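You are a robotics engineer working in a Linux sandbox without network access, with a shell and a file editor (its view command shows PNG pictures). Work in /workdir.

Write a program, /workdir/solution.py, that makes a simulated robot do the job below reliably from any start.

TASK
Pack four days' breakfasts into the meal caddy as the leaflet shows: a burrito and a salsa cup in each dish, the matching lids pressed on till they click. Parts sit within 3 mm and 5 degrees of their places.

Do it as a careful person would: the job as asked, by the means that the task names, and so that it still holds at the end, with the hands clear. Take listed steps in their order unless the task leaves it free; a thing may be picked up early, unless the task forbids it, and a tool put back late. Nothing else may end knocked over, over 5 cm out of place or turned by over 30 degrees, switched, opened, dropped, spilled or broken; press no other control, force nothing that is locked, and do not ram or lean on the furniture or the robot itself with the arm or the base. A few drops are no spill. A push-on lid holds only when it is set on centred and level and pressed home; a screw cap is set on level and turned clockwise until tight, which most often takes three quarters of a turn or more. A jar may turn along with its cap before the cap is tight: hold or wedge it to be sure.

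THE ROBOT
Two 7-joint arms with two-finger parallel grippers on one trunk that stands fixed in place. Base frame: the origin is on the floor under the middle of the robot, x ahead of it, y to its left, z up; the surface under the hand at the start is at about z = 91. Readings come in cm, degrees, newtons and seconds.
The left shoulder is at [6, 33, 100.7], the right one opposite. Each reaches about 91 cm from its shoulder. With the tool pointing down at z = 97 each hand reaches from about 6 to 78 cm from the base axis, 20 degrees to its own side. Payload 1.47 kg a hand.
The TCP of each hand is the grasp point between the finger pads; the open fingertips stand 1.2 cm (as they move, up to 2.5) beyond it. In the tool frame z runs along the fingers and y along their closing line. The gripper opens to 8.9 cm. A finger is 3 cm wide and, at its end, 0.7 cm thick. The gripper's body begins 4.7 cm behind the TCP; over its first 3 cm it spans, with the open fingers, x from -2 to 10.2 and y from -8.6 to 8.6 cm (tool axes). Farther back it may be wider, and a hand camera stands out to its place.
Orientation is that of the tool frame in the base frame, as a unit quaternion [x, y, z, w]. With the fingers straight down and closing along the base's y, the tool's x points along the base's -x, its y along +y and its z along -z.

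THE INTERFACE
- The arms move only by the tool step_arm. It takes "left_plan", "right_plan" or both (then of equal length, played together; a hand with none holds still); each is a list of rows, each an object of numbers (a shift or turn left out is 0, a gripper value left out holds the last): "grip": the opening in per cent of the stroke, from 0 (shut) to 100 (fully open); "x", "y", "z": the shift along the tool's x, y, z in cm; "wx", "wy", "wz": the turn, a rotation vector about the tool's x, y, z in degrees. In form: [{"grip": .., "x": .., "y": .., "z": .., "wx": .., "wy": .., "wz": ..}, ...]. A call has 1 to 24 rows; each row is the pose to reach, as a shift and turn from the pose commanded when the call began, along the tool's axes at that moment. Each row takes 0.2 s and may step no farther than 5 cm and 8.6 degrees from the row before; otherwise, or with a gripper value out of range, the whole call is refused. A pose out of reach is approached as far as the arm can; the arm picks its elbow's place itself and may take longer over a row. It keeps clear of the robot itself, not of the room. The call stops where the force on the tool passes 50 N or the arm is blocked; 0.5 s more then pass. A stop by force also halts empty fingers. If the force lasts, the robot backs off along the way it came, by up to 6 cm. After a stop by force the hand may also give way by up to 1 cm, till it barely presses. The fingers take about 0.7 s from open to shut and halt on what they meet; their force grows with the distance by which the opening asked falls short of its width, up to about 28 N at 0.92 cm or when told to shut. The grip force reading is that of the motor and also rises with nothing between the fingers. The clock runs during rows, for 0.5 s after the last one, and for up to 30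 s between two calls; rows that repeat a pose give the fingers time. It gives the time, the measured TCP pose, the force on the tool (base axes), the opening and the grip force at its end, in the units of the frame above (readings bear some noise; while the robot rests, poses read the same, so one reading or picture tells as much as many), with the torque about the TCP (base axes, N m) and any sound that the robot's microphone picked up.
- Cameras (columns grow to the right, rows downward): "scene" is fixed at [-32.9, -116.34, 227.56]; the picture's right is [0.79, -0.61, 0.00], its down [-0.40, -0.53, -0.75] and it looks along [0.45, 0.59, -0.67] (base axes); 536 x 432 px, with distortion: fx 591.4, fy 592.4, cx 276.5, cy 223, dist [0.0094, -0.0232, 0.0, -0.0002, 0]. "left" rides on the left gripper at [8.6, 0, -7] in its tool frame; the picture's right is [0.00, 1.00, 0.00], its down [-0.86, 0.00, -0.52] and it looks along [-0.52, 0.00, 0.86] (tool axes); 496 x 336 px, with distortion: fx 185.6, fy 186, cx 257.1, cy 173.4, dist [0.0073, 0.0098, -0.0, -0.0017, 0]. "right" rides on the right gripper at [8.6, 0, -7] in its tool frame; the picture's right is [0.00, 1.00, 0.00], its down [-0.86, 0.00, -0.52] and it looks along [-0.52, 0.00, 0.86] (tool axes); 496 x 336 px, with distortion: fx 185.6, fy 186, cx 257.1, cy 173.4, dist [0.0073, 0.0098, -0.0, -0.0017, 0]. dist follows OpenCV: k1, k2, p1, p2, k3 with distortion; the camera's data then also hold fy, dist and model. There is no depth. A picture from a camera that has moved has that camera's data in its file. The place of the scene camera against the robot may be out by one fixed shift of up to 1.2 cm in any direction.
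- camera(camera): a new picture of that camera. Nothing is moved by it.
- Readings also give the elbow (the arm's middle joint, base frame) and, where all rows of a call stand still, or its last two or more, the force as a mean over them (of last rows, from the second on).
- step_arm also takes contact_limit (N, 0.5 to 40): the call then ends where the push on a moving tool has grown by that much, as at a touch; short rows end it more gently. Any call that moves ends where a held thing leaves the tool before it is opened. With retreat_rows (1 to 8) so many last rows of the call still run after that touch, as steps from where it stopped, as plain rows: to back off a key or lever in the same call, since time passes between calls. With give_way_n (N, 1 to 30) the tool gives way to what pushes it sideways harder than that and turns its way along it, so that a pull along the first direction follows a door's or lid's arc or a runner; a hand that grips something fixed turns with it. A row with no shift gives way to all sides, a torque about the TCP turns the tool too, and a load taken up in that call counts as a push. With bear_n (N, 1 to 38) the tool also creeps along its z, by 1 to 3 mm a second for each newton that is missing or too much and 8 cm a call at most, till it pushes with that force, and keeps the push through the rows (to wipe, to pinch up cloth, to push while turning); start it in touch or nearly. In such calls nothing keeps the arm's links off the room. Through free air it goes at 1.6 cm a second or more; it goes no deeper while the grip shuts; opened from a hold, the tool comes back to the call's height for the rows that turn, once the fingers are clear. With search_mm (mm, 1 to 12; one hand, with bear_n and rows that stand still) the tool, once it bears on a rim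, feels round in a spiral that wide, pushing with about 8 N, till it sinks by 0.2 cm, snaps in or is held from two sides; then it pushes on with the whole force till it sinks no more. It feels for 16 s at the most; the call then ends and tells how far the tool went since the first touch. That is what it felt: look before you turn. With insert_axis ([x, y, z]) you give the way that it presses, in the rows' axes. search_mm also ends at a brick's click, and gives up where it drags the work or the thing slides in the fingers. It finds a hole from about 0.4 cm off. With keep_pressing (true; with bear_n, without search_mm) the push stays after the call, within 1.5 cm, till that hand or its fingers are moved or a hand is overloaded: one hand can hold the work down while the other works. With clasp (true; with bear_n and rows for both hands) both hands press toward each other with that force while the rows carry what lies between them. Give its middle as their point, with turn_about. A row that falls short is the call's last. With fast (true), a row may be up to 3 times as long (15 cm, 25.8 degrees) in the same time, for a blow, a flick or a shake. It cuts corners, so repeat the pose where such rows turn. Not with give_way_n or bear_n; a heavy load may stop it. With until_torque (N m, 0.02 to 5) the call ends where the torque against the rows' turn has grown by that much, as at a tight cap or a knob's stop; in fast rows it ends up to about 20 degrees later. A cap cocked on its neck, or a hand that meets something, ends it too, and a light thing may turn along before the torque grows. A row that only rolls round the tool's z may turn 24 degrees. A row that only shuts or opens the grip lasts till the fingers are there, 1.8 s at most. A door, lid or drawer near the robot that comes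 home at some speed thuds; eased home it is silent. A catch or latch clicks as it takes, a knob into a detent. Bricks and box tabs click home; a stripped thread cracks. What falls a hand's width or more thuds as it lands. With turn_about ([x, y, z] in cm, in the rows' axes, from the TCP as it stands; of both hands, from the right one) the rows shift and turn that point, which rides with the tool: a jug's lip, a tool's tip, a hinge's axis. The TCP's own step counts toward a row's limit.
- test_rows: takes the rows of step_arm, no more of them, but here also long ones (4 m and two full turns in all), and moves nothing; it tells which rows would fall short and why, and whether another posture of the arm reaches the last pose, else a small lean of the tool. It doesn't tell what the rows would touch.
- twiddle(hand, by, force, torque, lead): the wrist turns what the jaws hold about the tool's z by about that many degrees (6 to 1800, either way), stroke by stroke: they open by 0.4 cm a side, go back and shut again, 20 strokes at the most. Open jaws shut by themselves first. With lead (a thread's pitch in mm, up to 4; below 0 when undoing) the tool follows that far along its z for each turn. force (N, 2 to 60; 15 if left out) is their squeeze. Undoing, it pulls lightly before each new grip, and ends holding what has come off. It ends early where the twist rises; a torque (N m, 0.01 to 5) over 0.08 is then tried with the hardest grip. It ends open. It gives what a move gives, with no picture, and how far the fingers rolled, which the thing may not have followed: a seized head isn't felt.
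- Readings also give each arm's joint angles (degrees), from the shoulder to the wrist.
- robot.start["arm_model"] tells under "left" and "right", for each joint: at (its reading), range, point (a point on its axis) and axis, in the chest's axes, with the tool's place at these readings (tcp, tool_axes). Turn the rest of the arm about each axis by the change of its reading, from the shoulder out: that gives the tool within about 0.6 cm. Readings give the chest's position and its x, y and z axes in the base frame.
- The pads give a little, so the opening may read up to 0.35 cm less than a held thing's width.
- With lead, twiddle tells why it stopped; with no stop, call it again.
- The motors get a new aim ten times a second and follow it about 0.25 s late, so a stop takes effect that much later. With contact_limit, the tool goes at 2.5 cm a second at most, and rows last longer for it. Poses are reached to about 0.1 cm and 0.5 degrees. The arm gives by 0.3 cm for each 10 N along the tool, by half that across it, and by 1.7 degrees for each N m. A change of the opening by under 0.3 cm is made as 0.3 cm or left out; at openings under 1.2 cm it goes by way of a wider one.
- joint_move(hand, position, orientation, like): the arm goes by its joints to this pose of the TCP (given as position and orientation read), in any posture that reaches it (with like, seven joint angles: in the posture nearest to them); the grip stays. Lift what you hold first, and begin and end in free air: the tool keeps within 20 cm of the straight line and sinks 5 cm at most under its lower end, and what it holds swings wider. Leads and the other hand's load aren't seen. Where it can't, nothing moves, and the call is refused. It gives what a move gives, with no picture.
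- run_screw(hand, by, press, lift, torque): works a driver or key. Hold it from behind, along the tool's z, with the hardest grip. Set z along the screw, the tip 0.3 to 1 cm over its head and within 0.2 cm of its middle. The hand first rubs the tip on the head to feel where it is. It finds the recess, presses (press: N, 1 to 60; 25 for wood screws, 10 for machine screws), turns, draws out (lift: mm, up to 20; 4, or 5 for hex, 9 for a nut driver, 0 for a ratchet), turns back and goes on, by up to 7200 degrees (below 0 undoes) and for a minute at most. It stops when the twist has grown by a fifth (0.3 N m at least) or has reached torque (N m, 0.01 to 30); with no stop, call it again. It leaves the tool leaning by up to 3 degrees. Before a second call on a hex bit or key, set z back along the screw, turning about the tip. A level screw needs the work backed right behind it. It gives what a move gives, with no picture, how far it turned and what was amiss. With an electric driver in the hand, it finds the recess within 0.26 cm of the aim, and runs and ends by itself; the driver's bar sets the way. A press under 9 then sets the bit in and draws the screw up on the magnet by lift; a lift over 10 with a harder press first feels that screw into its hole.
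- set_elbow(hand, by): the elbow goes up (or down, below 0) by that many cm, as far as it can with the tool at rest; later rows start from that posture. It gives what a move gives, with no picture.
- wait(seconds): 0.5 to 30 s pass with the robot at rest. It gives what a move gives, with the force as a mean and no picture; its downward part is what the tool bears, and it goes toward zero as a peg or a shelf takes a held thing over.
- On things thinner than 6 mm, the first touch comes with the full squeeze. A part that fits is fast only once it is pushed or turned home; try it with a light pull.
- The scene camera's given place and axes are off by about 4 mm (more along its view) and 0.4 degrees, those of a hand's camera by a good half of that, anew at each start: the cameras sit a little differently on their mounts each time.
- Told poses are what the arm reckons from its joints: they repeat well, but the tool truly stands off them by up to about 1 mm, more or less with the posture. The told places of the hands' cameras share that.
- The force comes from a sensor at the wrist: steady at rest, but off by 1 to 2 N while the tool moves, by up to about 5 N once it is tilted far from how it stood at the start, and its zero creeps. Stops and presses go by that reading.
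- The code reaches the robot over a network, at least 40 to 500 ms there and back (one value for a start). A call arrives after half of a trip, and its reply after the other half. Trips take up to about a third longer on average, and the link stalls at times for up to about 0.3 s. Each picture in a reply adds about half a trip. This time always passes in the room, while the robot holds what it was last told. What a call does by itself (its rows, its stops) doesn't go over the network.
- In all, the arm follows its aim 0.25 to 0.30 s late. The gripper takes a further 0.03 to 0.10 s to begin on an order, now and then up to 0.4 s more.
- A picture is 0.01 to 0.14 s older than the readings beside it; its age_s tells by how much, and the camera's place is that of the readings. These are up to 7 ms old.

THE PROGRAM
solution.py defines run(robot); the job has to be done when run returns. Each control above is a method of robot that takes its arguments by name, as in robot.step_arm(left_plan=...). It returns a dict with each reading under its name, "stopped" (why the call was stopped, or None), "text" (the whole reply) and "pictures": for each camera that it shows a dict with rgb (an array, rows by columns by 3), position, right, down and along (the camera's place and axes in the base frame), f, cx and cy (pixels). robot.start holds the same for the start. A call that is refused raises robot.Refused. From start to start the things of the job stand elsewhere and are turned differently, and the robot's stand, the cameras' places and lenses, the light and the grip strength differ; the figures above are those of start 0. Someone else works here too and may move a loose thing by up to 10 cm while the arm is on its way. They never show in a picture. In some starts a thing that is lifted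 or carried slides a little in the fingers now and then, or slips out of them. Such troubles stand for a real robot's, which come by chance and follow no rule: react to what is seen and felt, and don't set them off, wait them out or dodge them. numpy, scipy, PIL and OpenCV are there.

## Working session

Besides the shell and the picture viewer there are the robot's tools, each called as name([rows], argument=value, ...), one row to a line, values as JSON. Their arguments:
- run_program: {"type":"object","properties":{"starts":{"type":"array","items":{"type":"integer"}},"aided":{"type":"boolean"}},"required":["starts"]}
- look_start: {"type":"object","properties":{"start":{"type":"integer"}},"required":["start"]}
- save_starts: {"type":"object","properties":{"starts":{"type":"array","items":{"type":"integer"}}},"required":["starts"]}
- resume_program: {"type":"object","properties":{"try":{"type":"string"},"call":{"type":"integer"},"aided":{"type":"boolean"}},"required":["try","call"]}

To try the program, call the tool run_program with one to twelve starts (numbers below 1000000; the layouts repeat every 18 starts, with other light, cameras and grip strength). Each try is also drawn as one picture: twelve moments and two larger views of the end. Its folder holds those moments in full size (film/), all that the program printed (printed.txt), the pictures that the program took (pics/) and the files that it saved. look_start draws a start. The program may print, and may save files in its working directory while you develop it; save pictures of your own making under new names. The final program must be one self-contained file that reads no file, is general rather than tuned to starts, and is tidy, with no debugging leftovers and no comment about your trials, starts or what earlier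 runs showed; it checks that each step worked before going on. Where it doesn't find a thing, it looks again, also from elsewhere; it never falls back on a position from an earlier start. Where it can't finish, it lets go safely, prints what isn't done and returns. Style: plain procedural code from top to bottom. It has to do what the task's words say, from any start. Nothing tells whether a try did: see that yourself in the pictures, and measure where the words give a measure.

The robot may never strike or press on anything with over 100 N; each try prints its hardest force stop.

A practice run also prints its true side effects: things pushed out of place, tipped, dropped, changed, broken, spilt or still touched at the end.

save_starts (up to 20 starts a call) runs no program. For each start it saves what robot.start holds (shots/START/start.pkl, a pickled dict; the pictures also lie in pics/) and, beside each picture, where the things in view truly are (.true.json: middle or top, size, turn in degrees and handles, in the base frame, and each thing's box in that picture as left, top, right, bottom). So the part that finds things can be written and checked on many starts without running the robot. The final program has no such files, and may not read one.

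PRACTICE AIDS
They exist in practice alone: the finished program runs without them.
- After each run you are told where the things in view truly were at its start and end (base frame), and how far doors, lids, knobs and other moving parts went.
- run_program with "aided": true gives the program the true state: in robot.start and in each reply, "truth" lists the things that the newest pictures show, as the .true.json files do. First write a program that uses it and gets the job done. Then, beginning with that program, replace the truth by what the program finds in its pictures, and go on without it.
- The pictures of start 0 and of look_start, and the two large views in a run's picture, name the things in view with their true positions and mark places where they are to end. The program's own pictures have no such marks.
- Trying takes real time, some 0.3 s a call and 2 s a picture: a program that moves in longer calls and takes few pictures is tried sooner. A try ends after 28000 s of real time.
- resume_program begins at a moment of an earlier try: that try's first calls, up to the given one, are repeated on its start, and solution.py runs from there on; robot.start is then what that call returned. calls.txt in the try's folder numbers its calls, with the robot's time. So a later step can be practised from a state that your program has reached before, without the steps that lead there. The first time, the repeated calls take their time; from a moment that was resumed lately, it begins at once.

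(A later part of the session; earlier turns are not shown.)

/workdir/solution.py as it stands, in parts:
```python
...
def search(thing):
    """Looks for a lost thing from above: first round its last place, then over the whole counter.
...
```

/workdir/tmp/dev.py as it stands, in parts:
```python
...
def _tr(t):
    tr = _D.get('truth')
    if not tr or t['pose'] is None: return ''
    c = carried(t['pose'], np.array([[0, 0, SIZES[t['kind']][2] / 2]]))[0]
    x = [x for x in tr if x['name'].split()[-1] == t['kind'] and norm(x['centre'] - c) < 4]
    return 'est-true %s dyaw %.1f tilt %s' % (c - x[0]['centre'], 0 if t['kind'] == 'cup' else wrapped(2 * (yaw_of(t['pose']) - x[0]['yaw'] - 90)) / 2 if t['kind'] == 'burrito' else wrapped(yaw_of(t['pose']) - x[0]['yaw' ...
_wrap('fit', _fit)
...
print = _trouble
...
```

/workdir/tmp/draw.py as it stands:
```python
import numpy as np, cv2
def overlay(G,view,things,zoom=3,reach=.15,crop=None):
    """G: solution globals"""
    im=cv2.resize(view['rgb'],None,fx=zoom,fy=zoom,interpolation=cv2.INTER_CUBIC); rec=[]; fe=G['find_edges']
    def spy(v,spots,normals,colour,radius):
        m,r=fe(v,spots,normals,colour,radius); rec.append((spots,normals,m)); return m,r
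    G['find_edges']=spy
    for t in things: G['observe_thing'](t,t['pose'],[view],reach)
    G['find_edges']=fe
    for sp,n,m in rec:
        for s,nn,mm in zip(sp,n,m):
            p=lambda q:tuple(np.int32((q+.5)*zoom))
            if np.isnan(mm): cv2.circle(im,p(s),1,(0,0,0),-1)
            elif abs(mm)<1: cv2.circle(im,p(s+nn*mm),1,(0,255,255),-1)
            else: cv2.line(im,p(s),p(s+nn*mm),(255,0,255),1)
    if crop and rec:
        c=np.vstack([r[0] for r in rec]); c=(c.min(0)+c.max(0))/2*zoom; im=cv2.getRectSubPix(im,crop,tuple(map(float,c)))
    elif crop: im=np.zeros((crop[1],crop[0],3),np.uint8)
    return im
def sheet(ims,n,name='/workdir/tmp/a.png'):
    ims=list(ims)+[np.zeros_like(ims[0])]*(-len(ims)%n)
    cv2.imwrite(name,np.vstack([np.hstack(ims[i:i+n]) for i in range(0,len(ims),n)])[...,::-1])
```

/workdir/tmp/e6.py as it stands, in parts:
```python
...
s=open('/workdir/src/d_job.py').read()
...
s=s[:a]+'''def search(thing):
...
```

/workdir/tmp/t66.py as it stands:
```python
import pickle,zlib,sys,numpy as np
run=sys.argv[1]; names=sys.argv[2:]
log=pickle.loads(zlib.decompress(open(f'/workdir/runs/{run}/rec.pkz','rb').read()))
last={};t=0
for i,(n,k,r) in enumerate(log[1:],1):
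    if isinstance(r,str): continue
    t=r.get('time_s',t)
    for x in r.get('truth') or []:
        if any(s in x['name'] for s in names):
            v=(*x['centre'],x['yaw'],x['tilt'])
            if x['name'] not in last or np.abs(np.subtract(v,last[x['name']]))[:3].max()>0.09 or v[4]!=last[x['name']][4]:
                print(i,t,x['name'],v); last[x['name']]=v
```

run_program(starts=[88,97,98,99,100,101], aided=true)

```text
start 88: the program ran to its end; ended at 372 s after 223 calls; force stops 0; side effects: none; picture: runs/029_start88/film.png
truly, at the start (base frame, cm): meal caddy middle [54.1, -2.5, 93.2], turned -93.0 degrees; red burrito dish middle [66.1, 43.4, 92.1], turned -109.0 degrees; yellow burrito dish middle [66.4, 24.3, 92.1], turned 95.0 degrees; green burrito dish middle [60.8, 32.8, 92.1], turned -90.0 degrees; blue burrito dish middle [72.7, 58.2, 92.1], turned -60.0 degrees; chilled burrito middle [41.1, 49.5, 93.2], turned 5.0 degrees; chilled burrito middle [41.5, 42.2, 93.2], turned 1.0 degrees; chilled burrito middle [41.9, 34.9, 93.2], turned 4.0 degrees; chilled burrito middle [42.3, 27.6, 93.2], turned 2.0 degrees; red salsa cup middle [37.9, 0.5, 92.7], turned -90.0 degrees; green salsa cup middle [43.6, -50.8, 92.7], turned -156.0 degrees; red salsa cup middle [48.8, -36.5, 92.7], turned 87.0 degrees; green salsa cup middle [39.9, -58.4, 92.7], turned -129.0 degrees; red dome lid middle [64.4, -36.7, 92.7], turned -95.0 degrees; yellow dome lid middle [64.1, -57.4, 92.7], turned -68.0 degrees; green dome lid middle [62.5, -27.5, 92.7], turned -90.0 degrees
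truly, at the end (base frame, cm): meal caddy middle [54.1, -2.5, 93.2], turned -93.0 degrees; red burrito dish middle [55.9, 10.3, 93.3], turned -93.0 degrees; yellow burrito dish middle [55.4, 1.8, 93.3], turned -93.0 degrees; green burrito dish middle [54.8, -6.8, 93.3], turned -93.0 degrees; blue burrito dish middle [54.5, -15.5, 93.3], turned -93.0 degrees; chilled burrito middle [51.8, -15.5, 94.4], turned -3.0 degrees; chilled burrito middle [53.3, 10.5, 94.6], turned -3.0 degrees; chilled burrito middle [52.2, -6.6, 94.4], turned -3.0 degrees; chilled burrito middle [52.7, 1.9, 94.4], turned -3.0 degrees; red salsa cup middle [37.9, 0.5, 92.7], turned -90.0 degrees; green salsa cup middle [43.6, -50.8, 92.7], turned -156.0 degrees; red salsa cup middle [48.8, -36.5, 92.7], turned 87.0 degrees; green salsa cup middle [39.9, -58.4, 92.7], turned -129.0 degrees; red dome lid middle [64.4, -36.7, 92.7], turned -95.0 degrees; yellow dome lid middle [64.1, -57.4, 92.7], turned -68.0 degrees; green dome lid middle [62.5, -27.5, 92.7], turned -90.0 degrees
MON burrito: test drop
THU burrito: test drop
All four breakfasts are packed and their lids clicked.

start 97: the program ran to its end; ended at 358 s after 229 calls; force stops 0; side effects: none; picture: runs/029_start97/film.png
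truly, at the start (base frame, cm): meal caddy middle [54.2, -1.5, 93.2], turned -100.0 degrees; red burrito dish middle [68.1, 41.5, 92.1], turned -93.0 degrees; yellow burrito dish middle [69.4, 24.7, 92.1], turned -88.0 degrees; green burrito dish middle [72.1, 52.2, 92.1], turned 103.0 degrees; blue burrito dish middle [68.0, 32.2, 92.1], turned -90.0 degrees; chilled burrito middle [49.3, 50.7, 93.2], turned 0.0 degrees; chilled burrito middle [49.1, 43.5, 93.2], turned -4.0 degrees; chilled burrito middle [48.9, 36.2, 93.2], turned -1.0 degrees; chilled burrito middle [48.7, 28.9, 93.2], turned -3.0 degrees; red salsa cup middle [49.5, -27.2, 92.7], turned -33.0 degrees; green salsa cup middle [48.5, -57.0, 92.7], turned -168.0 degrees; red salsa cup middle [52.5, -38.0, 92.7], turned 63.0 degrees; green salsa cup middle [43.7, -44.5, 92.7], turned -99.0 degrees; red dome lid middle [70.6, -37.7, 92.7], turned -87.0 degrees; yellow dome lid middle [77.8, -56.7, 92.7], turned -91.0 degrees; green dome lid middle [65.8, -28.9, 92.7], turned -85.0 degrees
truly, at the end (base frame, cm): meal caddy middle [54.2, -1.5, 93.2], turned -100.0 degrees; red burrito dish middle [57.5, 11.1, 93.3], turned -100.0 degrees; yellow burrito dish middle [56.0, 2.5, 93.3], turned -100.0 degrees; green burrito dish middle [54.4, -5.8, 93.3], turned -100.0 degrees; blue burrito dish middle [53.0, -14.5, 93.3], turned -100.0 degrees; chilled burrito middle [51.7, -5.4, 94.4], turned -10.0 degrees; chilled burrito middle [54.8, 11.6, 94.4], turned -10.0 degrees; chilled burrito middle [50.3, -14.3, 94.4], turned -10.0 degrees; red salsa cup middle [49.5, -27.2, 92.7], turned -33.0 degrees; green salsa cup middle [48.5, -57.0, 92.7], turned -168.0 degrees; red salsa cup middle [52.5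, -38.0, 92.7], turned 63.0 degrees; green salsa cup middle [43.7, -44.5, 92.7], turned -99.0 degrees; red dome lid middle [70.6, -37.7, 92.7], turned -87.0 degrees; yellow dome lid middle [77.8, -56.7, 92.7], turned -91.0 degrees; green dome lid middle [65.8, -28.9, 92.7], turned -85.0 degrees; blue dome lid middle [81.4, -47.4, 92.7], turned -90.0 degrees
TUE burrito: test drop
THU burrito: test drop
All four breakfasts are packed and their lids clicked.

start 98: the program ran to its end; ended at 346 s after 218 calls; force stops 0; side effects: none; picture: runs/029_start98/film.png
truly, at the start (base frame, cm): meal caddy middle [46.5, 7.0, 93.2], turned -90.0 degrees; red burrito dish middle [60.0, 50.1, 92.1], turned -95.0 degrees; yellow burrito dish middle [63.4, 24.8, 92.1], turned 3.0 degrees; green burrito dish middle [63.8, 65.9, 92.1], turned 2.0 degrees; blue burrito dish middle [59.8, 40.4, 92.1], turned -95.0 degrees; chilled burrito middle [38.6, 54.8, 93.2], turned -3.0 degrees; chilled burrito middle [38.0, 47.5, 93.2], turned -7.0 degrees; chilled burrito middle [37.4, 40.2, 93.2], turned -4.0 degrees; chilled burrito middle [36.9, 33.1, 93.2], turned -7.0 degrees; red salsa cup middle [38.9, -43.3, 92.7], turned -156.0 degrees; green salsa cup middle [37.9, -19.9, 92.7], turned -87.0 degrees; red salsa cup middle [32.7, -35.1, 92.7], turned 50.0 degrees; green salsa cup middle [33.9, -27.0, 92.7], turned 81.0 degrees; red dome lid middle [56.3, -26.9, 92.7], turned -88.0 degrees; yellow dome lid middle [65.6, -43.7, 92.7], turned -90.0 degrees; green dome lid middle [68.9, -17.4, 92.7], turned 95.0 degrees
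truly, at the end (base frame, cm): meal caddy middle [46.5, 7.0, 93.2], turned -90.0 degrees; red burrito dish middle [47.5, 20.0, 93.3], turned -90.0 degrees; yellow burrito dish middle [47.5, 11.3, 93.3], turned -90.0 degrees; blue burrito dish middle [47.5, -5.8, 93.3], turned -90.0 degrees; chilled burrito middle [44.9, -5.8, 94.4], turned 0.0 degrees; chilled burrito middle [44.8, 11.5, 94.4], turned 0.0 degrees; chilled burrito middle [44.8, 19.9, 94.4], turned -1.0 degrees; red salsa cup middle [38.9, -43.3, 92.7], turned -156.0 degrees; green salsa cup middle [37.9, -19.9, 92.7], turned -87.0 degrees; red salsa cup middle [32.7, -35.1, 92.7], turned 50.0 degrees; green salsa cup middle [33.9, -27.0, 92.7], turned 81.0 degrees; red dome lid middle [56.3, -26.9, 92.7], turned -88.0 degrees; yellow dome lid middle [65.6, -43.7, 92.7], turned -90.0 degrees; green dome lid middle [68.9, -17.4, 92.7], turned 95.0 degrees; blue dome lid middle [57.5, -35.9, 92.7], turned -90.0 degrees; red serving tray middle [37.7, 43.9, 91.6], turned -95.0 degrees
TUE burrito: test drop
THU burrito: test drop
All four breakfasts are packed and their lids clicked.

start 99: the program ran to its end; ended at 423 s after 277 calls; force stops 0; side effects: none; picture: runs/029_start99/film.png
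truly, at the start (base frame, cm): meal caddy middle [57.6, 7.6, 93.2], turned -92.0 degrees; red burrito dish middle [68.4, 51.2, 92.1], turned -96.0 degrees; yellow burrito dish middle [70.8, 34.5, 92.1], turned -85.0 degrees; green burrito dish middle [61.5, 68.2, 92.1], turned -74.0 degrees; blue burrito dish middle [68.0, 42.2, 92.1], turned -90.0 degrees; chilled burrito middle [48.7, 55.7, 93.2], turned 2.0 degrees; chilled burrito middle [48.7, 48.4, 93.2], turned -2.0 degrees; chilled burrito middle [48.6, 41.1, 93.2], turned 1.0 degrees; chilled burrito middle [48.6, 33.8, 93.2], turned -1.0 degrees; red salsa cup middle [41.4, 5.4, 92.7], turned 176.0 degrees; green salsa cup middle [51.5, -26.0, 92.7], turned -16.0 degrees; red salsa cup middle [40.6, -26.2, 92.7], turned 30.0 degrees; green salsa cup middle [51.4, -46.1, 92.7], turned -31.0 degrees; red dome lid middle [70.4, -27.0, 92.7], turned -94.0 degrees; yellow dome lid middle [70.6, -44.4, 92.7], turned 96.0 degrees; green dome lid middle [66.9, -18.0, 92.7], turned 94.0 degrees
truly, at the end (base frame, cm): meal caddy middle [57.6, 7.6, 93.2], turned -92.0 degrees; red burrito dish middle [59.0, 20.5, 93.3], turned -92.0 degrees; yellow burrito dish middle [58.8, 11.8, 93.3], turned -92.0 degrees; green burrito dish middle [58.4, 3.3, 93.3], turned -92.0 degrees; blue burrito dish middle [58.2, -5.4, 93.3], turned -92.0 degrees; chilled burrito middle [55.7, 3.5, 94.4], turned -1.0 degrees; chilled burrito middle [56.0, 11.7, 94.4], turned -2.0 degrees; chilled burrito middle [56.4, 20.6, 94.4], turned -2.0 degrees; chilled burrito middle [55.6, -5.3, 94.4], turned -1.0 degrees; red salsa cup middle [41.4, 5.4, 92.7], turned 176.0 degrees; green salsa cup middle [51.5, -26.0, 92.7], turned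 -16.0 degrees; red salsa cup middle [40.6, -26.2, 92.7], turned 30.0 degrees; green salsa cup middle [51.4, -46.1, 92.7], turned -31.0 degrees; red dome lid middle [70.4, -27.0, 92.7], turned -94.0 degrees; yellow dome lid middle [70.6, -44.4, 92.7], turned 96.0 degrees; green dome lid middle [66.9, -18.0, 92.7], turned 94.0 degrees
THU burrito: test drop
THU burrito: it slipped out of the fingers
WED burrito: test drop
All four breakfasts are packed and their lids clicked.

start 100: the program ran to its end; ended at 429 s after 229 calls; force stops 0; side effects: none; picture: runs/029_start100/film.png
truly, at the start (base frame, cm): meal caddy middle [46.3, -5.4, 93.2], turned 2.0 degrees; red burrito dish middle [61.3, 34.7, 92.1], turned -90.0 degrees; yellow burrito dish middle [54.0, 12.9, 92.1], turned -92.0 degrees; green burrito dish middle [59.1, 52.9, 92.1], turned -145.0 degrees; blue burrito dish middle [65.8, 24.6, 92.1], turned -90.0 degrees; chilled burrito middle [38.2, 45.8, 93.2], turned 2.0 degrees; chilled burrito middle [38.3, 38.5, 93.2], turned -2.0 degrees; chilled burrito middle [38.3, 31.2, 93.2], turned 1.0 degrees; chilled burrito middle [38.3, 23.9, 93.2], turned -1.0 degrees; red salsa cup middle [38.1, -65.5, 92.7], turned -60.0 degrees; green salsa cup middle [40.9, -49.6, 92.7], turned 116.0 degrees; red salsa cup middle [33.4, -42.2, 92.7], turned -29.0 degrees; green salsa cup middle [42.7, -24.2, 92.7], turned 0.0 degrees; red dome lid middle [57.9, -41.0, 92.7], turned -90.0 degrees; yellow dome lid middle [53.4, -61.5, 92.7], turned -76.0 degrees; green dome lid middle [56.1, -30.8, 92.7], turned -94.0 degrees
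truly, at the end (base frame, cm): meal caddy middle [46.3, -5.4, 93.2], turned 2.0 degrees; red burrito dish middle [33.3, -4.8, 93.3], turned 2.0 degrees; yellow burrito dish middle [42.1, -4.6, 93.3], turned 2.0 degrees; green burrito dish middle [50.5, -4.3, 93.3], turned 2.0 degrees; blue burrito dish middle [59.2, -4.0, 93.3], turned 3.0 degrees; chilled burrito middle [59.4, -6.4, 94.4], turned 93.0 degrees; chilled burrito middle [50.7, -7.0, 94.4], turned 92.0 degrees; chilled burrito middle [42.3, -7.2, 94.4], turned 93.0 degrees; chilled burrito middle [33.4, -7.6, 94.4], turned 91.0 degrees; red salsa cup middle [38.1, -65.5, 92.7], turned -60.0 degrees; green salsa cup middle [40.9, -49.6, 92.7], turned 116.0 degrees; red salsa cup middle [33.4, -42.2, 92.7], turned -29.0 degrees; green salsa cup middle [42.7, -24.2, 92.7], turned 0.0 degrees; red dome lid middle [57.9, -41.0, 92.7], turned -90.0 degrees; yellow dome lid middle [53.4, -61.5, 92.7], turned -76.0 degrees; green dome lid middle [56.1, -30.8, 92.7], turned -94.0 degrees
WED burrito: test drop
THU burrito: test drop
All four breakfasts are packed and their lids clicked.

start 101: the program ran to its end; ended at 450 s after 299 calls; force stops 0; side effects: none; picture: runs/029_start101/film.png
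truly, at the start (base frame, cm): meal caddy middle [56.3, 2.5, 93.2], turned -98.0 degrees; red burrito dish middle [76.6, 45.9, 92.1], turned 81.0 degrees; yellow burrito dish middle [63.5, 28.8, 92.1], turned -88.0 degrees; green burrito dish middle [71.7, 64.0, 92.1], turned -148.0 degrees; blue burrito dish middle [63.0, 36.8, 92.1], turned -89.0 degrees; chilled burrito middle [44.1, 57.7, 93.2], turned 0.0 degrees; chilled burrito middle [43.8, 50.4, 93.2], turned -4.0 degrees; chilled burrito middle [43.6, 43.1, 93.2], turned -1.0 degrees; chilled burrito middle [43.3, 35.8, 93.2], turned -3.0 degrees; red salsa cup middle [42.1, -24.1, 92.7], turned 133.0 degrees; green salsa cup middle [46.7, -33.3, 92.7], turned -56.0 degrees; red salsa cup middle [37.0, -42.6, 92.7], turned 67.0 degrees; green salsa cup middle [38.5, -32.5, 92.7], turned -109.0 degrees; red dome lid middle [74.7, -31.9, 92.7], turned -91.0 degrees; yellow dome lid middle [70.9, -52.3, 92.7], turned 80.0 degrees; green dome lid middle [61.4, -23.5, 92.7], turned -88.0 degrees
truly, at the end (base frame, cm): meal caddy middle [56.3, 2.5, 93.2], turned -98.0 degrees; red burrito dish middle [59.0, 15.3, 93.3], turned -98.0 degrees; yellow burrito dish middle [57.9, 6.5, 93.3], turned -98.0 degrees; green burrito dish middle [56.6, -1.8, 93.3], turned -98.0 degrees; blue burrito dish middle [55.5, -10.5, 93.3], turned -98.0 degrees; chilled burrito middle [53.1, -10.2, 94.4], turned -5.0 degrees; chilled burrito middle [55.2, 6.8, 94.4], turned -8.0 degrees; chilled burrito middle [54.0, -1.4, 94.4], turned -7.0 degrees; chilled burrito middle [56.4, 15.8, 94.4], turned -9.0 degrees; red salsa cup middle [42.1, -24.1, 92.7], turned 133.0 degrees; green salsa cup middle [46.7, -33.3, 92.7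], turned -56.0 degrees; red salsa cup middle [37.0, -42.6, 92.7], turned 67.0 degrees; green salsa cup middle [38.5, -32.5, 92.7], turned -109.0 degrees; red dome lid middle [74.7, -31.9, 92.7], turned -91.0 degrees; yellow dome lid middle [70.9, -52.3, 92.7], turned 80.0 degrees; green dome lid middle [61.4, -23.5, 92.7], turned -88.0 degrees
WED burrito: test drop
WED burrito: the fingers met something on the way down
WED burrito: the fingers met something on the way down
THU burrito: test drop
All four breakfasts are packed and their lids clicked.
```

```bash
cd /workdir && for r in runs/029*; do echo $r; grep "TROUBLE\|SLIDE\|WAYOUT\|FALLEN\|TIPPED\|put .*burrito" $r/out.txt | sed 's/\( -\?[01]\.[0-9][0-9]\)\{5,\}//; s/est-true/e/; s/  */ /g' | cut -c1-135; done; python3 tmp/t66.py 029_start88 "chilled burrito" 2>&1 | tail -3 | cut -c1-200
```

```text
runs/029_start100
 193.3 put MON burrito [ 0.07 -0.09 0. 0.98] 0.92 e [0.02 0.01 0. ] dyaw 0.3 tilt 0
 215.6 TROUBLE WED burrito: test drop
 226.9 FALLEN WED burrito True (37.83 -8.00 2.86 y1.7 t5.7) e [ 0.02 0.18 -0.05] dyaw -0.3 tilt 0
 273.2 put WED burrito [ 0. 0.03 -0. 0.54] 0.91 e [-0.02 0.12 0. ] dyaw 0.6 tilt 0
 303.8 put TUE burrito [-0.05 0.04 0. -1.25] 0.81 e [-0.17 0.08 -0. ] dyaw -2.0 tilt 0
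 320.9 TROUBLE THU burrito: test drop
 334.2 FALLEN THU burrito True (54.93 -8.10 2.74 y2.2 t0.7) e [-0.07 0.08 -0.06] dyaw 0.2 tilt 14
 334.2 WAYOUT THU burrito (54.93 -8.10 2.74 y2.2 t0.7) [ 0.2 -5. 0. ]
 349.1 SLIDE THU burrito
 354.1 FALLEN THU burrito True (55.11 -12.83 2.76 y2.6 t2.5) e [ 0.01 0.09 -0.04] dyaw 0.6 tilt 13
 386.2 put THU burrito [-0.25 0.02 0. -0.45] 0.93 e [0. 0.04 0. ] dyaw -0.0 tilt 0
 420.1 put THU burrito [ 0.1 0.09 -0. 0.36] 0.81 e [ 0.03 -0.06 0. ] dyaw -0.0 tilt 0
 429.2 TROUBLE All four breakfasts are packed and their lids clicked.
runs/029_start101
 181.5 put MON burrito [ 0.04 -0.06 -0. -0.61] 0.92 e [ 0.04 -0.12 0. ] dyaw -0.6 tilt 0
 195.1 TROUBLE WED burrito: test drop
 204.4 FALLEN WED burrito True (53.77 11.46 3.00 y-97.7 t1.6) e [ 0.02 -0.13 0.2 ] dyaw 0.3 tilt 7
 245.0 put WED burrito LOST [-0. 0.03 -0. -0.17] 0.00 
 248.2 FALLEN WED burrito True (53.83 10.90 3.47 y-105.0 t10.1) e [-0.08 -0.64 0.64] dyaw -7.0 tilt 15
 254.0 TROUBLE WED burrito: the fingers met something on the way down
 263.4 FALLEN WED burrito False (53.83 10.90 3.47 y-105.0 t10.1) e [-0.08 -0.64 0.64] dyaw -7.0 tilt 10
 266.5 FALLEN WED burrito False (53.83 10.90 3.47 y-105.0 t10.1) e [-0.08 -0.64 0.64] dyaw -7.0 tilt 10
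 270.2 FALLEN WED burrito False (53.83 10.90 3.47 y-105.0 t10.1) e [-0.08 -0.64 0.64] dyaw -7.0 tilt 10
 276.0 FALLEN WED burrito False (53.83 10.90 3.47 y-105.0 t10.1) e [-0.08 -0.64 0.64] dyaw -7.0 tilt 10
 279.6 FALLEN WED burrito True (53.56 11.28 3.11 y-99.4 t1.7) e [-0.1 -0.31 0.31] dyaw -1.4 tilt 10
 288.2 TROUBLE WED burrito: the fingers met something on the way down
 298.9 FALLEN WED burrito True (53.67 11.51 3.01 y-97.5 t1.4) e [ 0.03 -0.08 0.21] dyaw 0.5 tilt 10
 328.6 put WED burrito [-0.36 -0.01 -0. 0.91] 0.92 e [-0.05 0.16 0. ] dyaw 0.8 tilt 0
 350.4 put WED burrito [ 0.05 -0.07 0. 1.18] 0.88 e [-0.15 0.05 0. ] dyaw 1.6 tilt 0
 378.5 put TUE burrito [ 0.11 -0.13 -0. -0.79] 0.89 e [ 0. -0.06 0. ] dyaw -0.5 tilt 0
 392.5 TROUBLE THU burrito: test drop
 403.9 FALLEN THU burrito True (52.07 -5.62 2.69 y-97.1 t2.5) e [-0.11 0.1 -0.11] dyaw -0.1 tilt 14
 403.9 WAYOUT THU burrito (52.07 -5.62 2.69 y-97.1 t2.5) [-7.94 0.99 0. ]
 417.1 SLIDE THU burrito
 419.5 FALLEN THU burrito True (40.62 -4.66 0.00 y-91.8 t0.0) e [-0.08 -0.06 -0.7 ] dyaw 0.2 tilt 9
 443.6 put THU burrito [ 0.06 0.15 -0. 3.2 ] 0.55 e [-0.22 0.02 0. ] dyaw 0.6 tilt 0
 449.6 TROUBLE All four breakfasts are packed and their lids clicked.
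runs/029_start88
 170.6 put WED burrito [ 0.03 -0.08 -0. 2.82] 0.92 e [ 0.03 -0.01 0. ] dyaw 1.6 tilt 0
 187.1 TROUBLE MON burrito: test drop
 200.1 FALLEN MON burrito True (50.81 -2.23 2.87 y-93.0 t2.8) e [-0.18 0.07 0.07] dyaw -0.0 tilt 14
 200.1 WAYOUT MON burrito (50.81 -2.23 2.87 y-93.0 t2.8) [-4.99 0.26 0. ]
 213.8 SLIDE MON burrito
 217.4 FALLEN MON burrito True (47.32 -2.06 2.88 y-93.0 t1.8) e [-0.14 -0.06 0.08] dyaw -0.0 tilt 16
 246.6 put MON burrito [ 0.11 -0.32 0. -0.86] 0.92 e [-0.1 0.06 -0.2 ] dyaw 0.3 tilt 32
 269.1 put MON burrito [-0.09 -0.02 0. -0.74] 0.86 e [-0.1 0.05 -0.2 ] dyaw -0.7 tilt 32
 290.1 put TUE burrito [ 0.11 -0.08 0. 0.35] 0.82 e [-0.04 0.05 0. ] dyaw 0.2 tilt 0
 308.6 TROUBLE THU burrito: test drop
 322.4 FALLEN THU burrito True (52.48 -11.09 2.65 y-93.2 t0.0) e [-0.12 0.01 -0.15] dyaw -0.2 tilt 15
 322.4 WAYOUT THU burrito (52.48 -11.09 2.65 y-93.2 t0.0) [ 7.99 -0.45 0. ]
 335.8 SLIDE THU burrito
 339.3 FALLEN THU burrito True (61.45 -11.72 2.67 y-93.3 t1.6) e [-0. -0.12 -0.13] dyaw -0.3 tilt 16
 362.4 put THU burrito [ 0.19 -0.06 -0. 0.51] 0.89 e [-0.08 -0.11 0. ] dyaw 0.3 tilt 0
 372.1 TROUBLE All four breakfasts are packed and their lids clicked.
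runs/029_start97
 169.3 put MON burrito [-0.03 -0.04 0. 1.56] 0.92 e [-0.01 0.02 0. ] dyaw 1.2 tilt 0
 182.6 TROUBLE TUE burrito: test drop
 192.7 FALLEN TUE burrito True (54.42 7.22 2.73 y-100.0 t0.4) e [ 0. 0.11 -0.07] dyaw 0.0 tilt 9
 192.7 WAYOUT TUE burrito (54.42 7.22 2.73 y-100.0 t0.4) [ 7.88 -1.39 0. ]
 206.0 SLIDE TUE burrito
 208.9 FALLEN TUE burrito True (63.13 5.63 2.64 y-99.9 t0.6) e [-0.05 0.01 -0.16] dyaw 0.1 tilt 15
 232.9 put TUE burrito [ 0.3 -0.02 -0. 1.55] 0.92 e [-0.03 -0.04 0. ] dyaw 1.6 tilt 0
 255.2 put TUE burrito [-0.01 0.01 0. -0.09] 0.89 e [-0.03 -0.03 0. ] dyaw -0.1 tilt 0
 282.6 put WED burrito [0.04 0. 0. 0.76] 0.92 e [ 0.05 -0.05 0. ] dyaw 0.9 tilt 0
 296.7 TROUBLE THU burrito: test drop
 309.0 FALLEN THU burrito True (51.92 -9.85 2.87 y-99.8 t1.1) e [0.08 0.06 0.07] dyaw 0.2 tilt 9
 309.0 WAYOUT THU burrito (51.92 -9.85 2.87 y-99.8 t1.1) [ 7.88 -1.36 0. ]
 322.8 SLIDE THU burrito
 326.3 FALLEN THU burrito True (60.56 -11.43 2.80 y-100.0 t2.5) e [ 0.03 -0.04 -0. ] dyaw 0.0 tilt 14
 348.9 put THU burrito [ 0.22 -0.02 -0. 0.12] 0.85 e [0.06 0.06 0. ] dyaw 0.2 tilt 0
 358.4 TROUBLE All four breakfasts are packed and their lids clicked.
runs/029_start98
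 153.7 put MON burrito [ 0.13 -0.01 -0. -0.46] 0.92 e [-0.04 -0.11 0. ] dyaw 0.9 tilt 0
 168.5 TROUBLE TUE burrito: test drop
 178.6 FALLEN TUE burrito True (44.76 15.69 2.89 y-89.7 t2.4) e [-0.02 -0.01 0.09] dyaw 0.3 tilt 7
 178.6 WAYOUT TUE burrito (44.76 15.69 2.89 y-89.7 t2.4) [-8. -0.05 0. ]
 194.2 SLIDE TUE burrito
 196.9 FALLEN TUE burrito True (38.32 15.65 2.80 y-89.3 t2.4) e [-0.06 -0.05 -0. ] dyaw -0.3 tilt 13
 217.2 put TUE burrito [-0.22 -0.08 0. 0.93] 0.87 e [-0.03 -0.03 0. ] dyaw 1.2 tilt 0
 242.4 put WED burrito [-0.04 0.07 0. 2.06] 0.92 e [-0.04 0. 0. ] dyaw 1.2 tilt 0
 258.8 TROUBLE THU burrito: test drop
 271.1 FALLEN THU burrito True (45.37 -1.49 2.79 y-89.3 t2.8) e [-0.01 0.01 -0.01] dyaw 0.7 tilt 15
 271.1 WAYOUT THU burrito (45.37 -1.49 2.79 y-89.3 t2.8) [-8. -0.09 0. ]
 286.1 SLIDE THU burrito
 289.5 FALLEN THU burrito True (38.79 -1.52 2.79 y-89.7 t1.7) e [ 0.03 -0.02 -0.01] dyaw 0.3 tilt 12
 310.7 put THU burrito [-0.26 0.12 -0. -0.26] 0.86 e [ 0.09 -0.03 0. ] dyaw -0.2 tilt 0
 336.3 put THU burrito [0.06 0.1 0. 0.69] 0.77 e [ 0.07 -0.08 0. ] dyaw 0.6 tilt 0
 345.7 TROUBLE All four breakfasts are packed and their lids clicked.
runs/029_start99
 143.9 put MON burrito [ 0.07 0.05 -0. -0.27] 0.92 e [-0.02 0.03 0. ] dyaw 0.8 tilt 0
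 155.1 TROUBLE THU burrito: test drop
 164.7 FALLEN THU burrito True (57.12 15.16 2.99 y-91.4 t30.2) e [0.02 0.06 0.15] dyaw 0.6 tilt 51
 164.7 WAYOUT THU burrito (57.12 15.16 2.99 y-91.4 t30.2) [ 8. -0.2 0. ]
 179.9 SLIDE THU burrito
 183.1 FALLEN THU burrito True (65.57 14.18 3.31 y-91.2 t60.1) e [ 0.03 -0.06 -0.19] dyaw 0.8 tilt 53
 210.2 TROUBLE THU burrito: it slipped out of the fingers
 221.3 FALLEN THU burrito True (65.54 14.09 3.68 y-91.1 t60.3) e [-0.02 -0.05 0.17] dyaw 0.9 tilt 61
 252.3 TIPPED THU burrito -60
 255.8 FALLEN THU burrito True (68.72 36.45 -0.00 y-89.4 t0.0) e [ 0.02 -0.05 -0. ] dyaw -0.4 tilt 0
 278.4 put THU burrito [ 0.2 -0.16 -0. -0.95] 0.85 e [-0.11 -0.12 -0. ] dyaw 1.4 tilt 0
 306.4 put THU burrito [-0.08 0.05 0. 1.51] 0.84 e [0.1 0.12 0. ] dyaw 0.8 tilt 0
 330.3 put TUE burrito [ 0.14 -0.16 -0. 0.4 ] 0.89 e [-0.01 0.02 0. ] dyaw 0.8 tilt 0
 343.0 TROUBLE WED burrito: test drop
 354.8 FALLEN WED burrito True (56.91 -0.90 2.89 y-91.6 t2.7) e [0.03 0. 0.09] dyaw 0.4 tilt 14
 354.8 WAYOUT WED burrito (56.91 -0.90 2.89 y-91.6 t2.7) [-8. 0.22 0. ]
 368.9 SLIDE WED burrito
 371.8 FALLEN WED burrito True (50.40 -0.74 2.97 y-91.3 t0.8) e [ 0.07 -0.04 0.17] dyaw 0.7 tilt 14
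 397.5 put WED burrito [-0.41 -0. -0. 0.66] 0.89 e [0.04 0.16 0. ] dyaw 1.0 tilt 0
 417.9 put WED burrito [-0.09 0.02 0. 2.18] 0.92 e [0.02 0.04 0. ] dyaw 1.6 tilt 0
 423.4 TROUBLE All four breakfasts are packed and their lids clicked.
223 372.1 chilled burrito (53.3, 10.5, 94.6, -3.0, 32)
223 372.1 chilled burrito (52.2, -6.6, 94.4, -3.0, 0)
223 372.1 chilled burrito (52.7, 1.9, 94.4, -3.0, 0)
```

```bash
cd /workdir; awk '$1>=204 && $1<=246' runs/029_start101/out.txt | cut -c1-170; cat tmp/replay.py; cat tmp/st.py
```

```text
 204.4   pic 37 call 142
 204.4   roll 0 est-true [ 0.02 -0.13  0.2 ] dyaw 0.3 tilt 7
 204.4 FALLEN WED burrito True (53.77 11.46 3.00 y-97.7 t1.6) 0.00 0.00 0.00 0.00 0.00 0.28 est-true [ 0.02 -0.13  0.2 ] dyaw 0.3 tilt 7
 204.4   follow caddy [ 0.12 -0.07  0.18] 0.80 est-true [ 0.03 -0.19  0.05] dyaw 0.2 tilt 0
 204.4 PLAN WED burrito try 3 left cost 27.2 take (53.66 11.48 7.15 y172.3 t178.4) put (54.10 -1.66 5.75 y171.8 t180.0)  
 224.6   pic 38 call 145
 224.6   follow WED burrito [-0.04  0.05  0.35] 0.89 est-true [ 0.07 -0.1   0.15] dyaw 0.7 tilt 7
 224.6   follow MON burrito [-0.24  0.06  0.64] 0.89 est-true [0.13 0.02 0.  ] dyaw 0.0 tilt 0
 224.6   roll 0 est-true [ 0.07 -0.1   0.15] dyaw 0.7 tilt 7
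 230.5   gap 4.13 -> 4.19 0.6 N
 231.7   gap 4.06 -> 4.16 2.7 N
 234.2   pic 39 call 152
 234.2   fingers None 0.03 0.00 0.04 0.00 0.00 0.14
 234.2   held  
 234.2   follow caddy [-0.04  0.16  0.08] 0.74 est-true [ 0.15 -0.09  0.05] dyaw 0.4 tilt 0
 234.2   follow WED dish [-0.04 -0.01  0.14] 0.93 est-true [ 0.02 -0.09  0.  ] dyaw -0.1 tilt 0
 241.1   lower 0.01 free [ 0.02 -0.02 -0.01 -0.1  -0.28  0.22]
 242.1   gap 4.49 -> 4.52 0.1 N
 243.1   gap 5.44 -> 5.45 0.0 N
 245.0   pic 40 call 160
 245.0   follow WED dish [-0.01 -0.03 -0.06] 0.91 est-true [-0.01 -0.08  0.  ] dyaw -0.1 tilt 0
 245.0   DOUBT MON dish 0.51
 245.0   put WED burrito LOST [-0.    0.03 -0.   -0.17] 0.00 
"""replay.py run code maxpics : replays recorded replies, dumps world state at each picture to runs/<run>/states.pkl"""
import sys,pickle,zlib,copy,io
run,code,mx=sys.argv[1],sys.argv[2],int(sys.argv[3])
G={}; exec(open(code).read(),G)
log=pickle.loads(zlib.decompress(open(f'/workdir/runs/{run}/rec.pkz','rb').read())); states=[]
class R:
    start=log[0]; i=0
    class Refused(Exception): pass
    def __getattr__(s,name):
        def g(**k):
            R.i+=1; n,kk,r=log[R.i]
            if n!=name: print('diverged',R.i); raise SystemExit
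            if name=='camera':
                w=G['world']; states.append(copy.deepcopy({k:v for k,v in w.items() if k not in('robot','grips','reading')})|{'reading':{k:v for k,v in w['reading'].items() if k!='pictures'},'call':R.i})
                for t in states[-1]['things']: t.pop('faces')
                if len(states)>=mx: raise SystemExit
            if isinstance(r,str): raise R.Refused(r)
            return r
        return g
try: G['run'](R(),io.StringIO())
finally: pickle.dump(states,open(f'/workdir/runs/{run}/states.pkl','wb'))
"""exec this: gives solution globals + at(run,pic) -> view with world restored as before that picture"""
import sys,pickle,zlib,copy,time; sys.path.insert(0,'/workdir/tmp')
exec(open('/workdir/tmp/clean.py').read())
from draw import overlay,sheet
np.set_printoptions(suppress=True,precision=2,linewidth=200)
_C={}
def rec(run):
    if _C.get('run')!=run: _C.update(run=run,log=pickle.loads(zlib.decompress(open(f'/workdir/runs/{run}/rec.pkz','rb').read())),states=pickle.load(open(f'/workdir/runs/{run}/states.pkl','rb')))
    return _C['log'],_C['states']
def at(run,pic):
    log,states=rec(run); world.clear(); world.update(copy.deepcopy(states[pic-1]),grips={})
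    world.setdefault('dazzled',['left']*run.endswith('75')); world.setdefault('skin',np.zeros((2,90,57))); world.setdefault('offsets',{h:[] for h in SIDE})
    for t in world['things']:
        for k,v in new_thing(t['kind'],t['colour'],t['day']).items(): t.setdefault(k,v)
    n,k,r=log[world['call']]; tr=r.get('truth'); world['truth']=tr['things'] if isinstance(tr,dict) else tr
    return make_view(k['camera'],r['pictures'][k['camera']])
def ov(view,things,**k): return overlay(globals(),view,things,**k)
```

```bash
cd /workdir && cat > tmp/t70.py <<'EOF'
import pickle,zlib,sys
log=pickle.loads(zlib.decompress(open(f'/workdir/runs/{sys.argv[1]}/rec.pkz','rb').read()))
for i in range(int(sys.argv[2]),int(sys.argv[3])):
    n,k,r=log[i]
    if n=='step_arm':
        h='left' if 'left_plan' in k else 'right'
        print(i,r['time_s'],len(k[h+'_plan']),r[h+'_position'],r[h+'_finger_gap'],r[h+'_grip_force'],r[h+'_wrist_force'],str(r['stopped'])[:60])
EOF
python3 tmp/t70.py 029_start101 145 157
cat > tmp/t71.py <<'EOF'
"""grip force & gap while carrying, by kind: at the grip, after the lift, and just before lowering"""
import pickle,zlib,sys,glob,numpy as np
out={}
for run in sum((sorted(glob.glob(p)) for p in sys.argv[1:]),[]):
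    log=pickle.loads(zlib.decompress(open(run+'/rec.pkz','rb').read())); cur=None
    for n,k,r in log[1:]:
        if n!='step_arm' or isinstance(r,str): continue
        h='left' if 'left_plan' in k else 'right'; p=k[h+'_plan']; g,f=r[h+'_finger_gap'],r[h+'_grip_force']
        if set(p[0])=={'grip'}:
            if len(p)==2: cur=dict(h=h,ask=round(p[1]['grip']*.0889,2),seq=[(g,f)],t=r['time_s'],run=run[5:])
            elif cur: out.setdefault(cur['ask'],[]).append(cur); cur=None
        elif cur and h==cur['h']:
            if 'left the tool' in str(r['stopped']): cur=None
            else: cur['seq'].append((g,f))
for ask,L in sorted(out.items()):
    m=np.array([(c['seq'][0][1],min(f for g,f in c['seq']),min(g for g,f in c['seq'])-ask) for c in L])
    print(ask,len(L),'force at grip',np.percentile(m[:,0],(0,50,100)).round(1),'least while held',np.percentile(m[:,1],(0,5,50)).round(1),'gap-ask',np.percentile(m[:,2],(0,5,50)).round(2))
    for c,x in zip(L,m):
        if x[1]<1.3: print('    ',c['run'],c['t'],c['seq'])
EOF
python3 tmp/t71.py 'runs/028*' 'runs/029*' 'runs/025*'
```

```text
146 227.9 11 [53.66, 11.51, 98.23] 4.79 0.1 [-0.8, -0.1, -0.2] stopped in row 11 (left hand): the force on the tool changed
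147 229.5 1 [53.73, 11.58, 98.32] 4.79 0.0 [-0.2, 0.0, -0.3] None
148 230.5 2 [53.71, 11.55, 98.34] 4.19 0.6 [-0.8, -1.5, -0.1] None
149 231.7 2 [53.71, 11.56, 98.33] 4.16 2.7 [-0.7, -1.1, -0.5] None
150 232.7 2 [53.71, 11.59, 103.21] 4.03 0.0 [-0.1, -0.2, 0.1] None
151 234.2 4 [56.41, -2.02, 101.9] 4.03 0.0 [-0.9, -0.1, -0.8] None
153 235.7 1 [54.15, -1.56, 102.02] 4.03 0.1 [-0.5, -0.1, -0.2] None
154 238.1 9 [54.09, -1.64, 98.25] 4.03 0.1 [-0.3, 0.1, -0.1] None
155 241.1 12 [54.14, -1.59, 96.98] 4.03 0.0 [-0.4, -0.1, -0.5] None
156 242.1 1 [54.13, -1.59, 96.98] 4.52 0.1 [-0.4, -0.1, -0.4] None
3.89 1 force at grip [8.1 8.1 8.1] least while held [7.6 7.6 7.6] gap-ask [0.23 0.23 0.23]
3.94 1 force at grip [6.7 6.7 6.7] least while held [6.7 6.7 6.7] gap-ask [0.32 0.32 0.32]
3.98 1 force at grip [0. 0. 0.] least while held [0. 0. 0.] gap-ask [0.02 0.02 0.02]
     025_start205 327.4 [(4.0, 0.0)]
4.06 8 force at grip [2.7 5.  7.1] least while held [0.  1.2 4.8] gap-ask [-0.03  0.04  0.16]
     029_start101 231.7 [(4.16, 2.7), (4.03, 0.0), (4.03, 0.0), (4.03, 0.1), (4.03, 0.1), (4.03, 0.0)]
4.13 230 force at grip [ 2.7  4.  11.4] least while held [2.4 2.9 3.4] gap-ask [0.09 0.09 0.12]
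4.9 130 force at grip [11.9 16.  23.5] least while held [11.7 12.1 15.7] gap-ask [0.49 0.49 0.5 ]
4.95 101 force at grip [ 5.7  7.7 10.2] least while held [5.7 6.4 7.3] gap-ask [0.23 0.23 0.29]
```

```bash
cd /workdir && cat > tmp/t72.py <<'EOF'
import re,glob,sys,numpy as np
F={}
for f in sum((sorted(glob.glob(p+'/out.txt')) for p in sys.argv[1:]),[]):
    kind=None; seq=[]
    for l in open(f):
        m=re.search(r'PLAN \w+ (\w+)',l)
        if m:
            if seq: F.setdefault(kind,[]).append((max(s[2] for s in seq),f[5:-8],seq[:4]))
            kind=m[1]; seq=[]
        m=re.search(r'gap ([\d.]+) -> ([\d.]+) ([\d.]+) N',l)
        if m: seq.append(tuple(map(float,m.groups())))
for k,L in F.items():
    print(k,len(L),np.percentile([x[0] for x in L],(0,5,50,95,100)).round(1))
for x in sorted(F['burrito'])[-10:]: print(x)
EOF
python3 tmp/t72.py 'runs/025*' 'runs/028*' 'runs/029*' 'runs/027*'
for r in 88 97 98 99 100 101; do echo 029_start$r; done | timeout 570 xargs -P2 -I{} python3 tmp/replay.py {} runs/{}/solution.py 200
```

```text
dish 184 [ 0.  11.1 16.  17.  23.5]
burrito 189 [ 0.   3.   3.6  6.7 11.4]
cup 153 [ 0.   0.5  5.2  7.4 11.1]
lid 126 [ 0.1  4.8  7.7 10.  25.1]
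(6.7, '029_start100', [(4.13, 4.26, 2.3), (4.06, 4.26, 2.5), (3.94, 4.26, 6.7), (4.49, 4.52, 0.1)])
(7.1, '029_start101', [(4.13, 4.29, 2.2), (4.06, 4.29, 7.1), (4.49, 4.52, 0.0), (5.44, 5.41, 0.1)])
(7.7, '027_start88', [(4.13, 4.24, 2.5), (4.06, 4.24, 7.7), (4.49, 4.52, 0.2), (5.44, 5.4, 0.1)])
(7.8, '029_start98', [(4.13, 4.36, 7.8), (4.49, 4.36, 7.7), (5.44, 5.41, 0.1)])
(7.9, '029_start99', [(4.13, 4.35, 7.8), (4.49, 4.35, 7.9), (5.44, 5.45, 0.0)])
(8.0, '029_start98', [(4.13, 4.36, 8.0), (4.49, 4.36, 7.4), (5.44, 5.41, 0.0)])
(8.1, '029_start99', [(4.25, 4.29, 0.4), (4.13, 4.15, 1.5), (4.01, 4.12, 2.6), (3.89, 4.12, 8.1)])
(10.4, '029_start88', [(4.13, 4.24, 10.4), (4.49, 4.52, 0.1), (5.44, 5.45, 0.1)])
(10.9, '025_start211', [(4.13, 4.27, 10.9), (4.49, 4.51, 0.0), (5.44, 5.45, 0.0)])
(11.4, '029_start88', [(4.13, 4.28, 11.4), (4.49, 4.44, 0.0), (5.44, 5.45, 0.1)])
MON burrito: test drop
THU burrito: test drop
All four breakfasts are packed and their lids clicked.
TUE burrito: test drop
THU burrito: test drop
All four breakfasts are packed and their lids clicked.
TUE burrito: test drop
THU burrito: test drop
All four breakfasts are packed and their lids clicked.
THU burrito: test drop
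THU burrito: it slipped out of the fingers
WED burrito: test drop
All four breakfasts are packed and their lids clicked.
WED burrito: test drop
THU burrito: test drop
All four breakfasts are packed and their lids clicked.
WED burrito: test drop
WED burrito: the fingers met something on the way down
WED burrito: the fingers met something on the way down
THU burrito: test drop
All four breakfasts are packed and their lids clicked.
```

```bash
cd /workdir && grep -n "burrito\|gap 4.13" runs/025_start211/out.txt | grep "PLAN\|gap" | cut -c1-150 | head -8; grep -B3 "10.9 N" runs/025_start211/out.txt | cut -c1-120; cat > tmp/t73.py <<'EOF'
import pickle,zlib,sys
for run in sys.argv[1:]:
    log=pickle.loads(zlib.decompress(open(f'/workdir/runs/{run}/rec.pkz','rb').read()))
    for i,(n,k,r) in enumerate(log[1:],1):
        if n=='step_arm' and 'left_plan' in k and set(k['left_plan'][0])=={'grip'} and len(k['left_plan'])==2 and r['left_finger_gap']<4.4 and r['left_grip_force']>9:
            print(run)
            for n,k,r in log[i-1:i+7]:
                if n=='step_arm': print('  ',r['time_s'],r['left_position'],r['left_finger_gap'],r['left_grip_force'],r['left_wrist_force'],str(r['stopped'])[:30])
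EOF
python3 tmp/t73.py 025_start211 029_start88; grep -il "dent" runs/*/printed.txt runs/*/*.json 2>/dev/null | head -3; ls runs/025_start211
```

```text
94: 141.4 PLAN TUE burrito try 1 left cost 0.3 take (37.00 35.76 3.90 y172.4 t180.0) put (45.20 10.73 5.10 y-178.2 t180.0)  
97: 150.3   gap 4.13 -> 4.25 3.4 N
110: 166.8 PLAN TUE burrito try 2 left cost 23.8 take (45.00 10.88 5.75 y-174.8 t180.0) put (45.15 10.75 5.75 y-178.5 t180.0)  
114: 175.9   gap 4.13 -> 4.37 6.6 N
131: 191.4 PLAN MON burrito try 1 left cost 0.3 take (37.89 43.04 3.90 y174.0 t180.0) put (44.87 19.35 5.10 y-178.3 t180.0)  
135: 199.5   gap 4.13 -> 4.25 3.2 N
148: 216.1 PLAN MON burrito try 2 left cost 23.7 take (44.88 19.46 5.75 y-174.9 t180.0) put (44.85 19.36 5.75 y-178.4 t180.0)  
152: 224.7   gap 4.13 -> 4.27 10.9 N
 220.3   pic 39 call 146
 220.3   follow MON burrito [ 0.01  0.04 -0.15] 0.93 
 220.3   follow MON dish [0. 0. 0.] 0.41 
 224.7   gap 4.13 -> 4.27 10.9 N
025_start211
   223.6 [44.94, 19.48, 96.74] 4.8 0.1 [-0.6, -0.8, 0.9] None
   224.7 [44.95, 19.46, 96.77] 4.27 10.9 [-0.1, -1.2, 0.9] None
   226.1 [44.87, 19.56, 101.68] 4.25 4.6 [-0.2, -0.7, -1.1] None
   227.1 [46.87, 19.33, 101.83] 4.25 4.5 [-0.4, -0.7, -0.3] None
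   228.4 [44.85, 19.45, 101.7] 4.25 4.9 [-0.1, -0.8, -0.6] None
   230.7 [44.89, 19.36, 98.35] 4.25 4.9 [-0.6, -0.6, -0.6] None
029_start88
   253.6 [52.88, 10.28, 96.8] 4.88 0.1 [0.2, 0.1, -0.1] None
   254.9 [52.88, 10.29, 96.81] 4.28 11.4 [0.1, 0.1, 0.0] None
   256.4 [52.91, 10.29, 101.74] 4.28 4.9 [0.1, 0.1, -1.2] None
   257.3 [55.47, 10.43, 101.77] 4.28 5.8 [0.2, 0.2, -1.5] None
   258.5 [53.16, 10.43, 101.78] 4.28 5.7 [0.1, 0.1, -1.4] None
   260.8 [53.18, 10.39, 98.29] 4.28 5.6 [0.2, 0.1, -1.3] None
029_start88
   274.4 [42.3, 27.67, 94.95] 5.84 0.1 [0.2, 0.1, 0.0] None
   275.8 [42.29, 27.68, 94.94] 4.24 10.4 [0.1, -0.1, 0.1] None
   277.2 [42.19, 27.67, 99.94] 4.24 2.9 [0.1, -0.1, -1.4] None
   279.5 [55.05, 1.92, 101.12] 4.24 3.3 [0.5, 0.5, -1.1] None
   280.8 [52.71, 2.05, 101.21] 4.24 3.1 [0.2, -0.1, -1.2] None
   282.9 [52.71, 2.03, 98.17] 4.24 3.2 [-0.2, 0.3, -1.2] None
calls.txt
film
film.png
out.txt
pics
printed.txt
rec.pkz
solution.py
```

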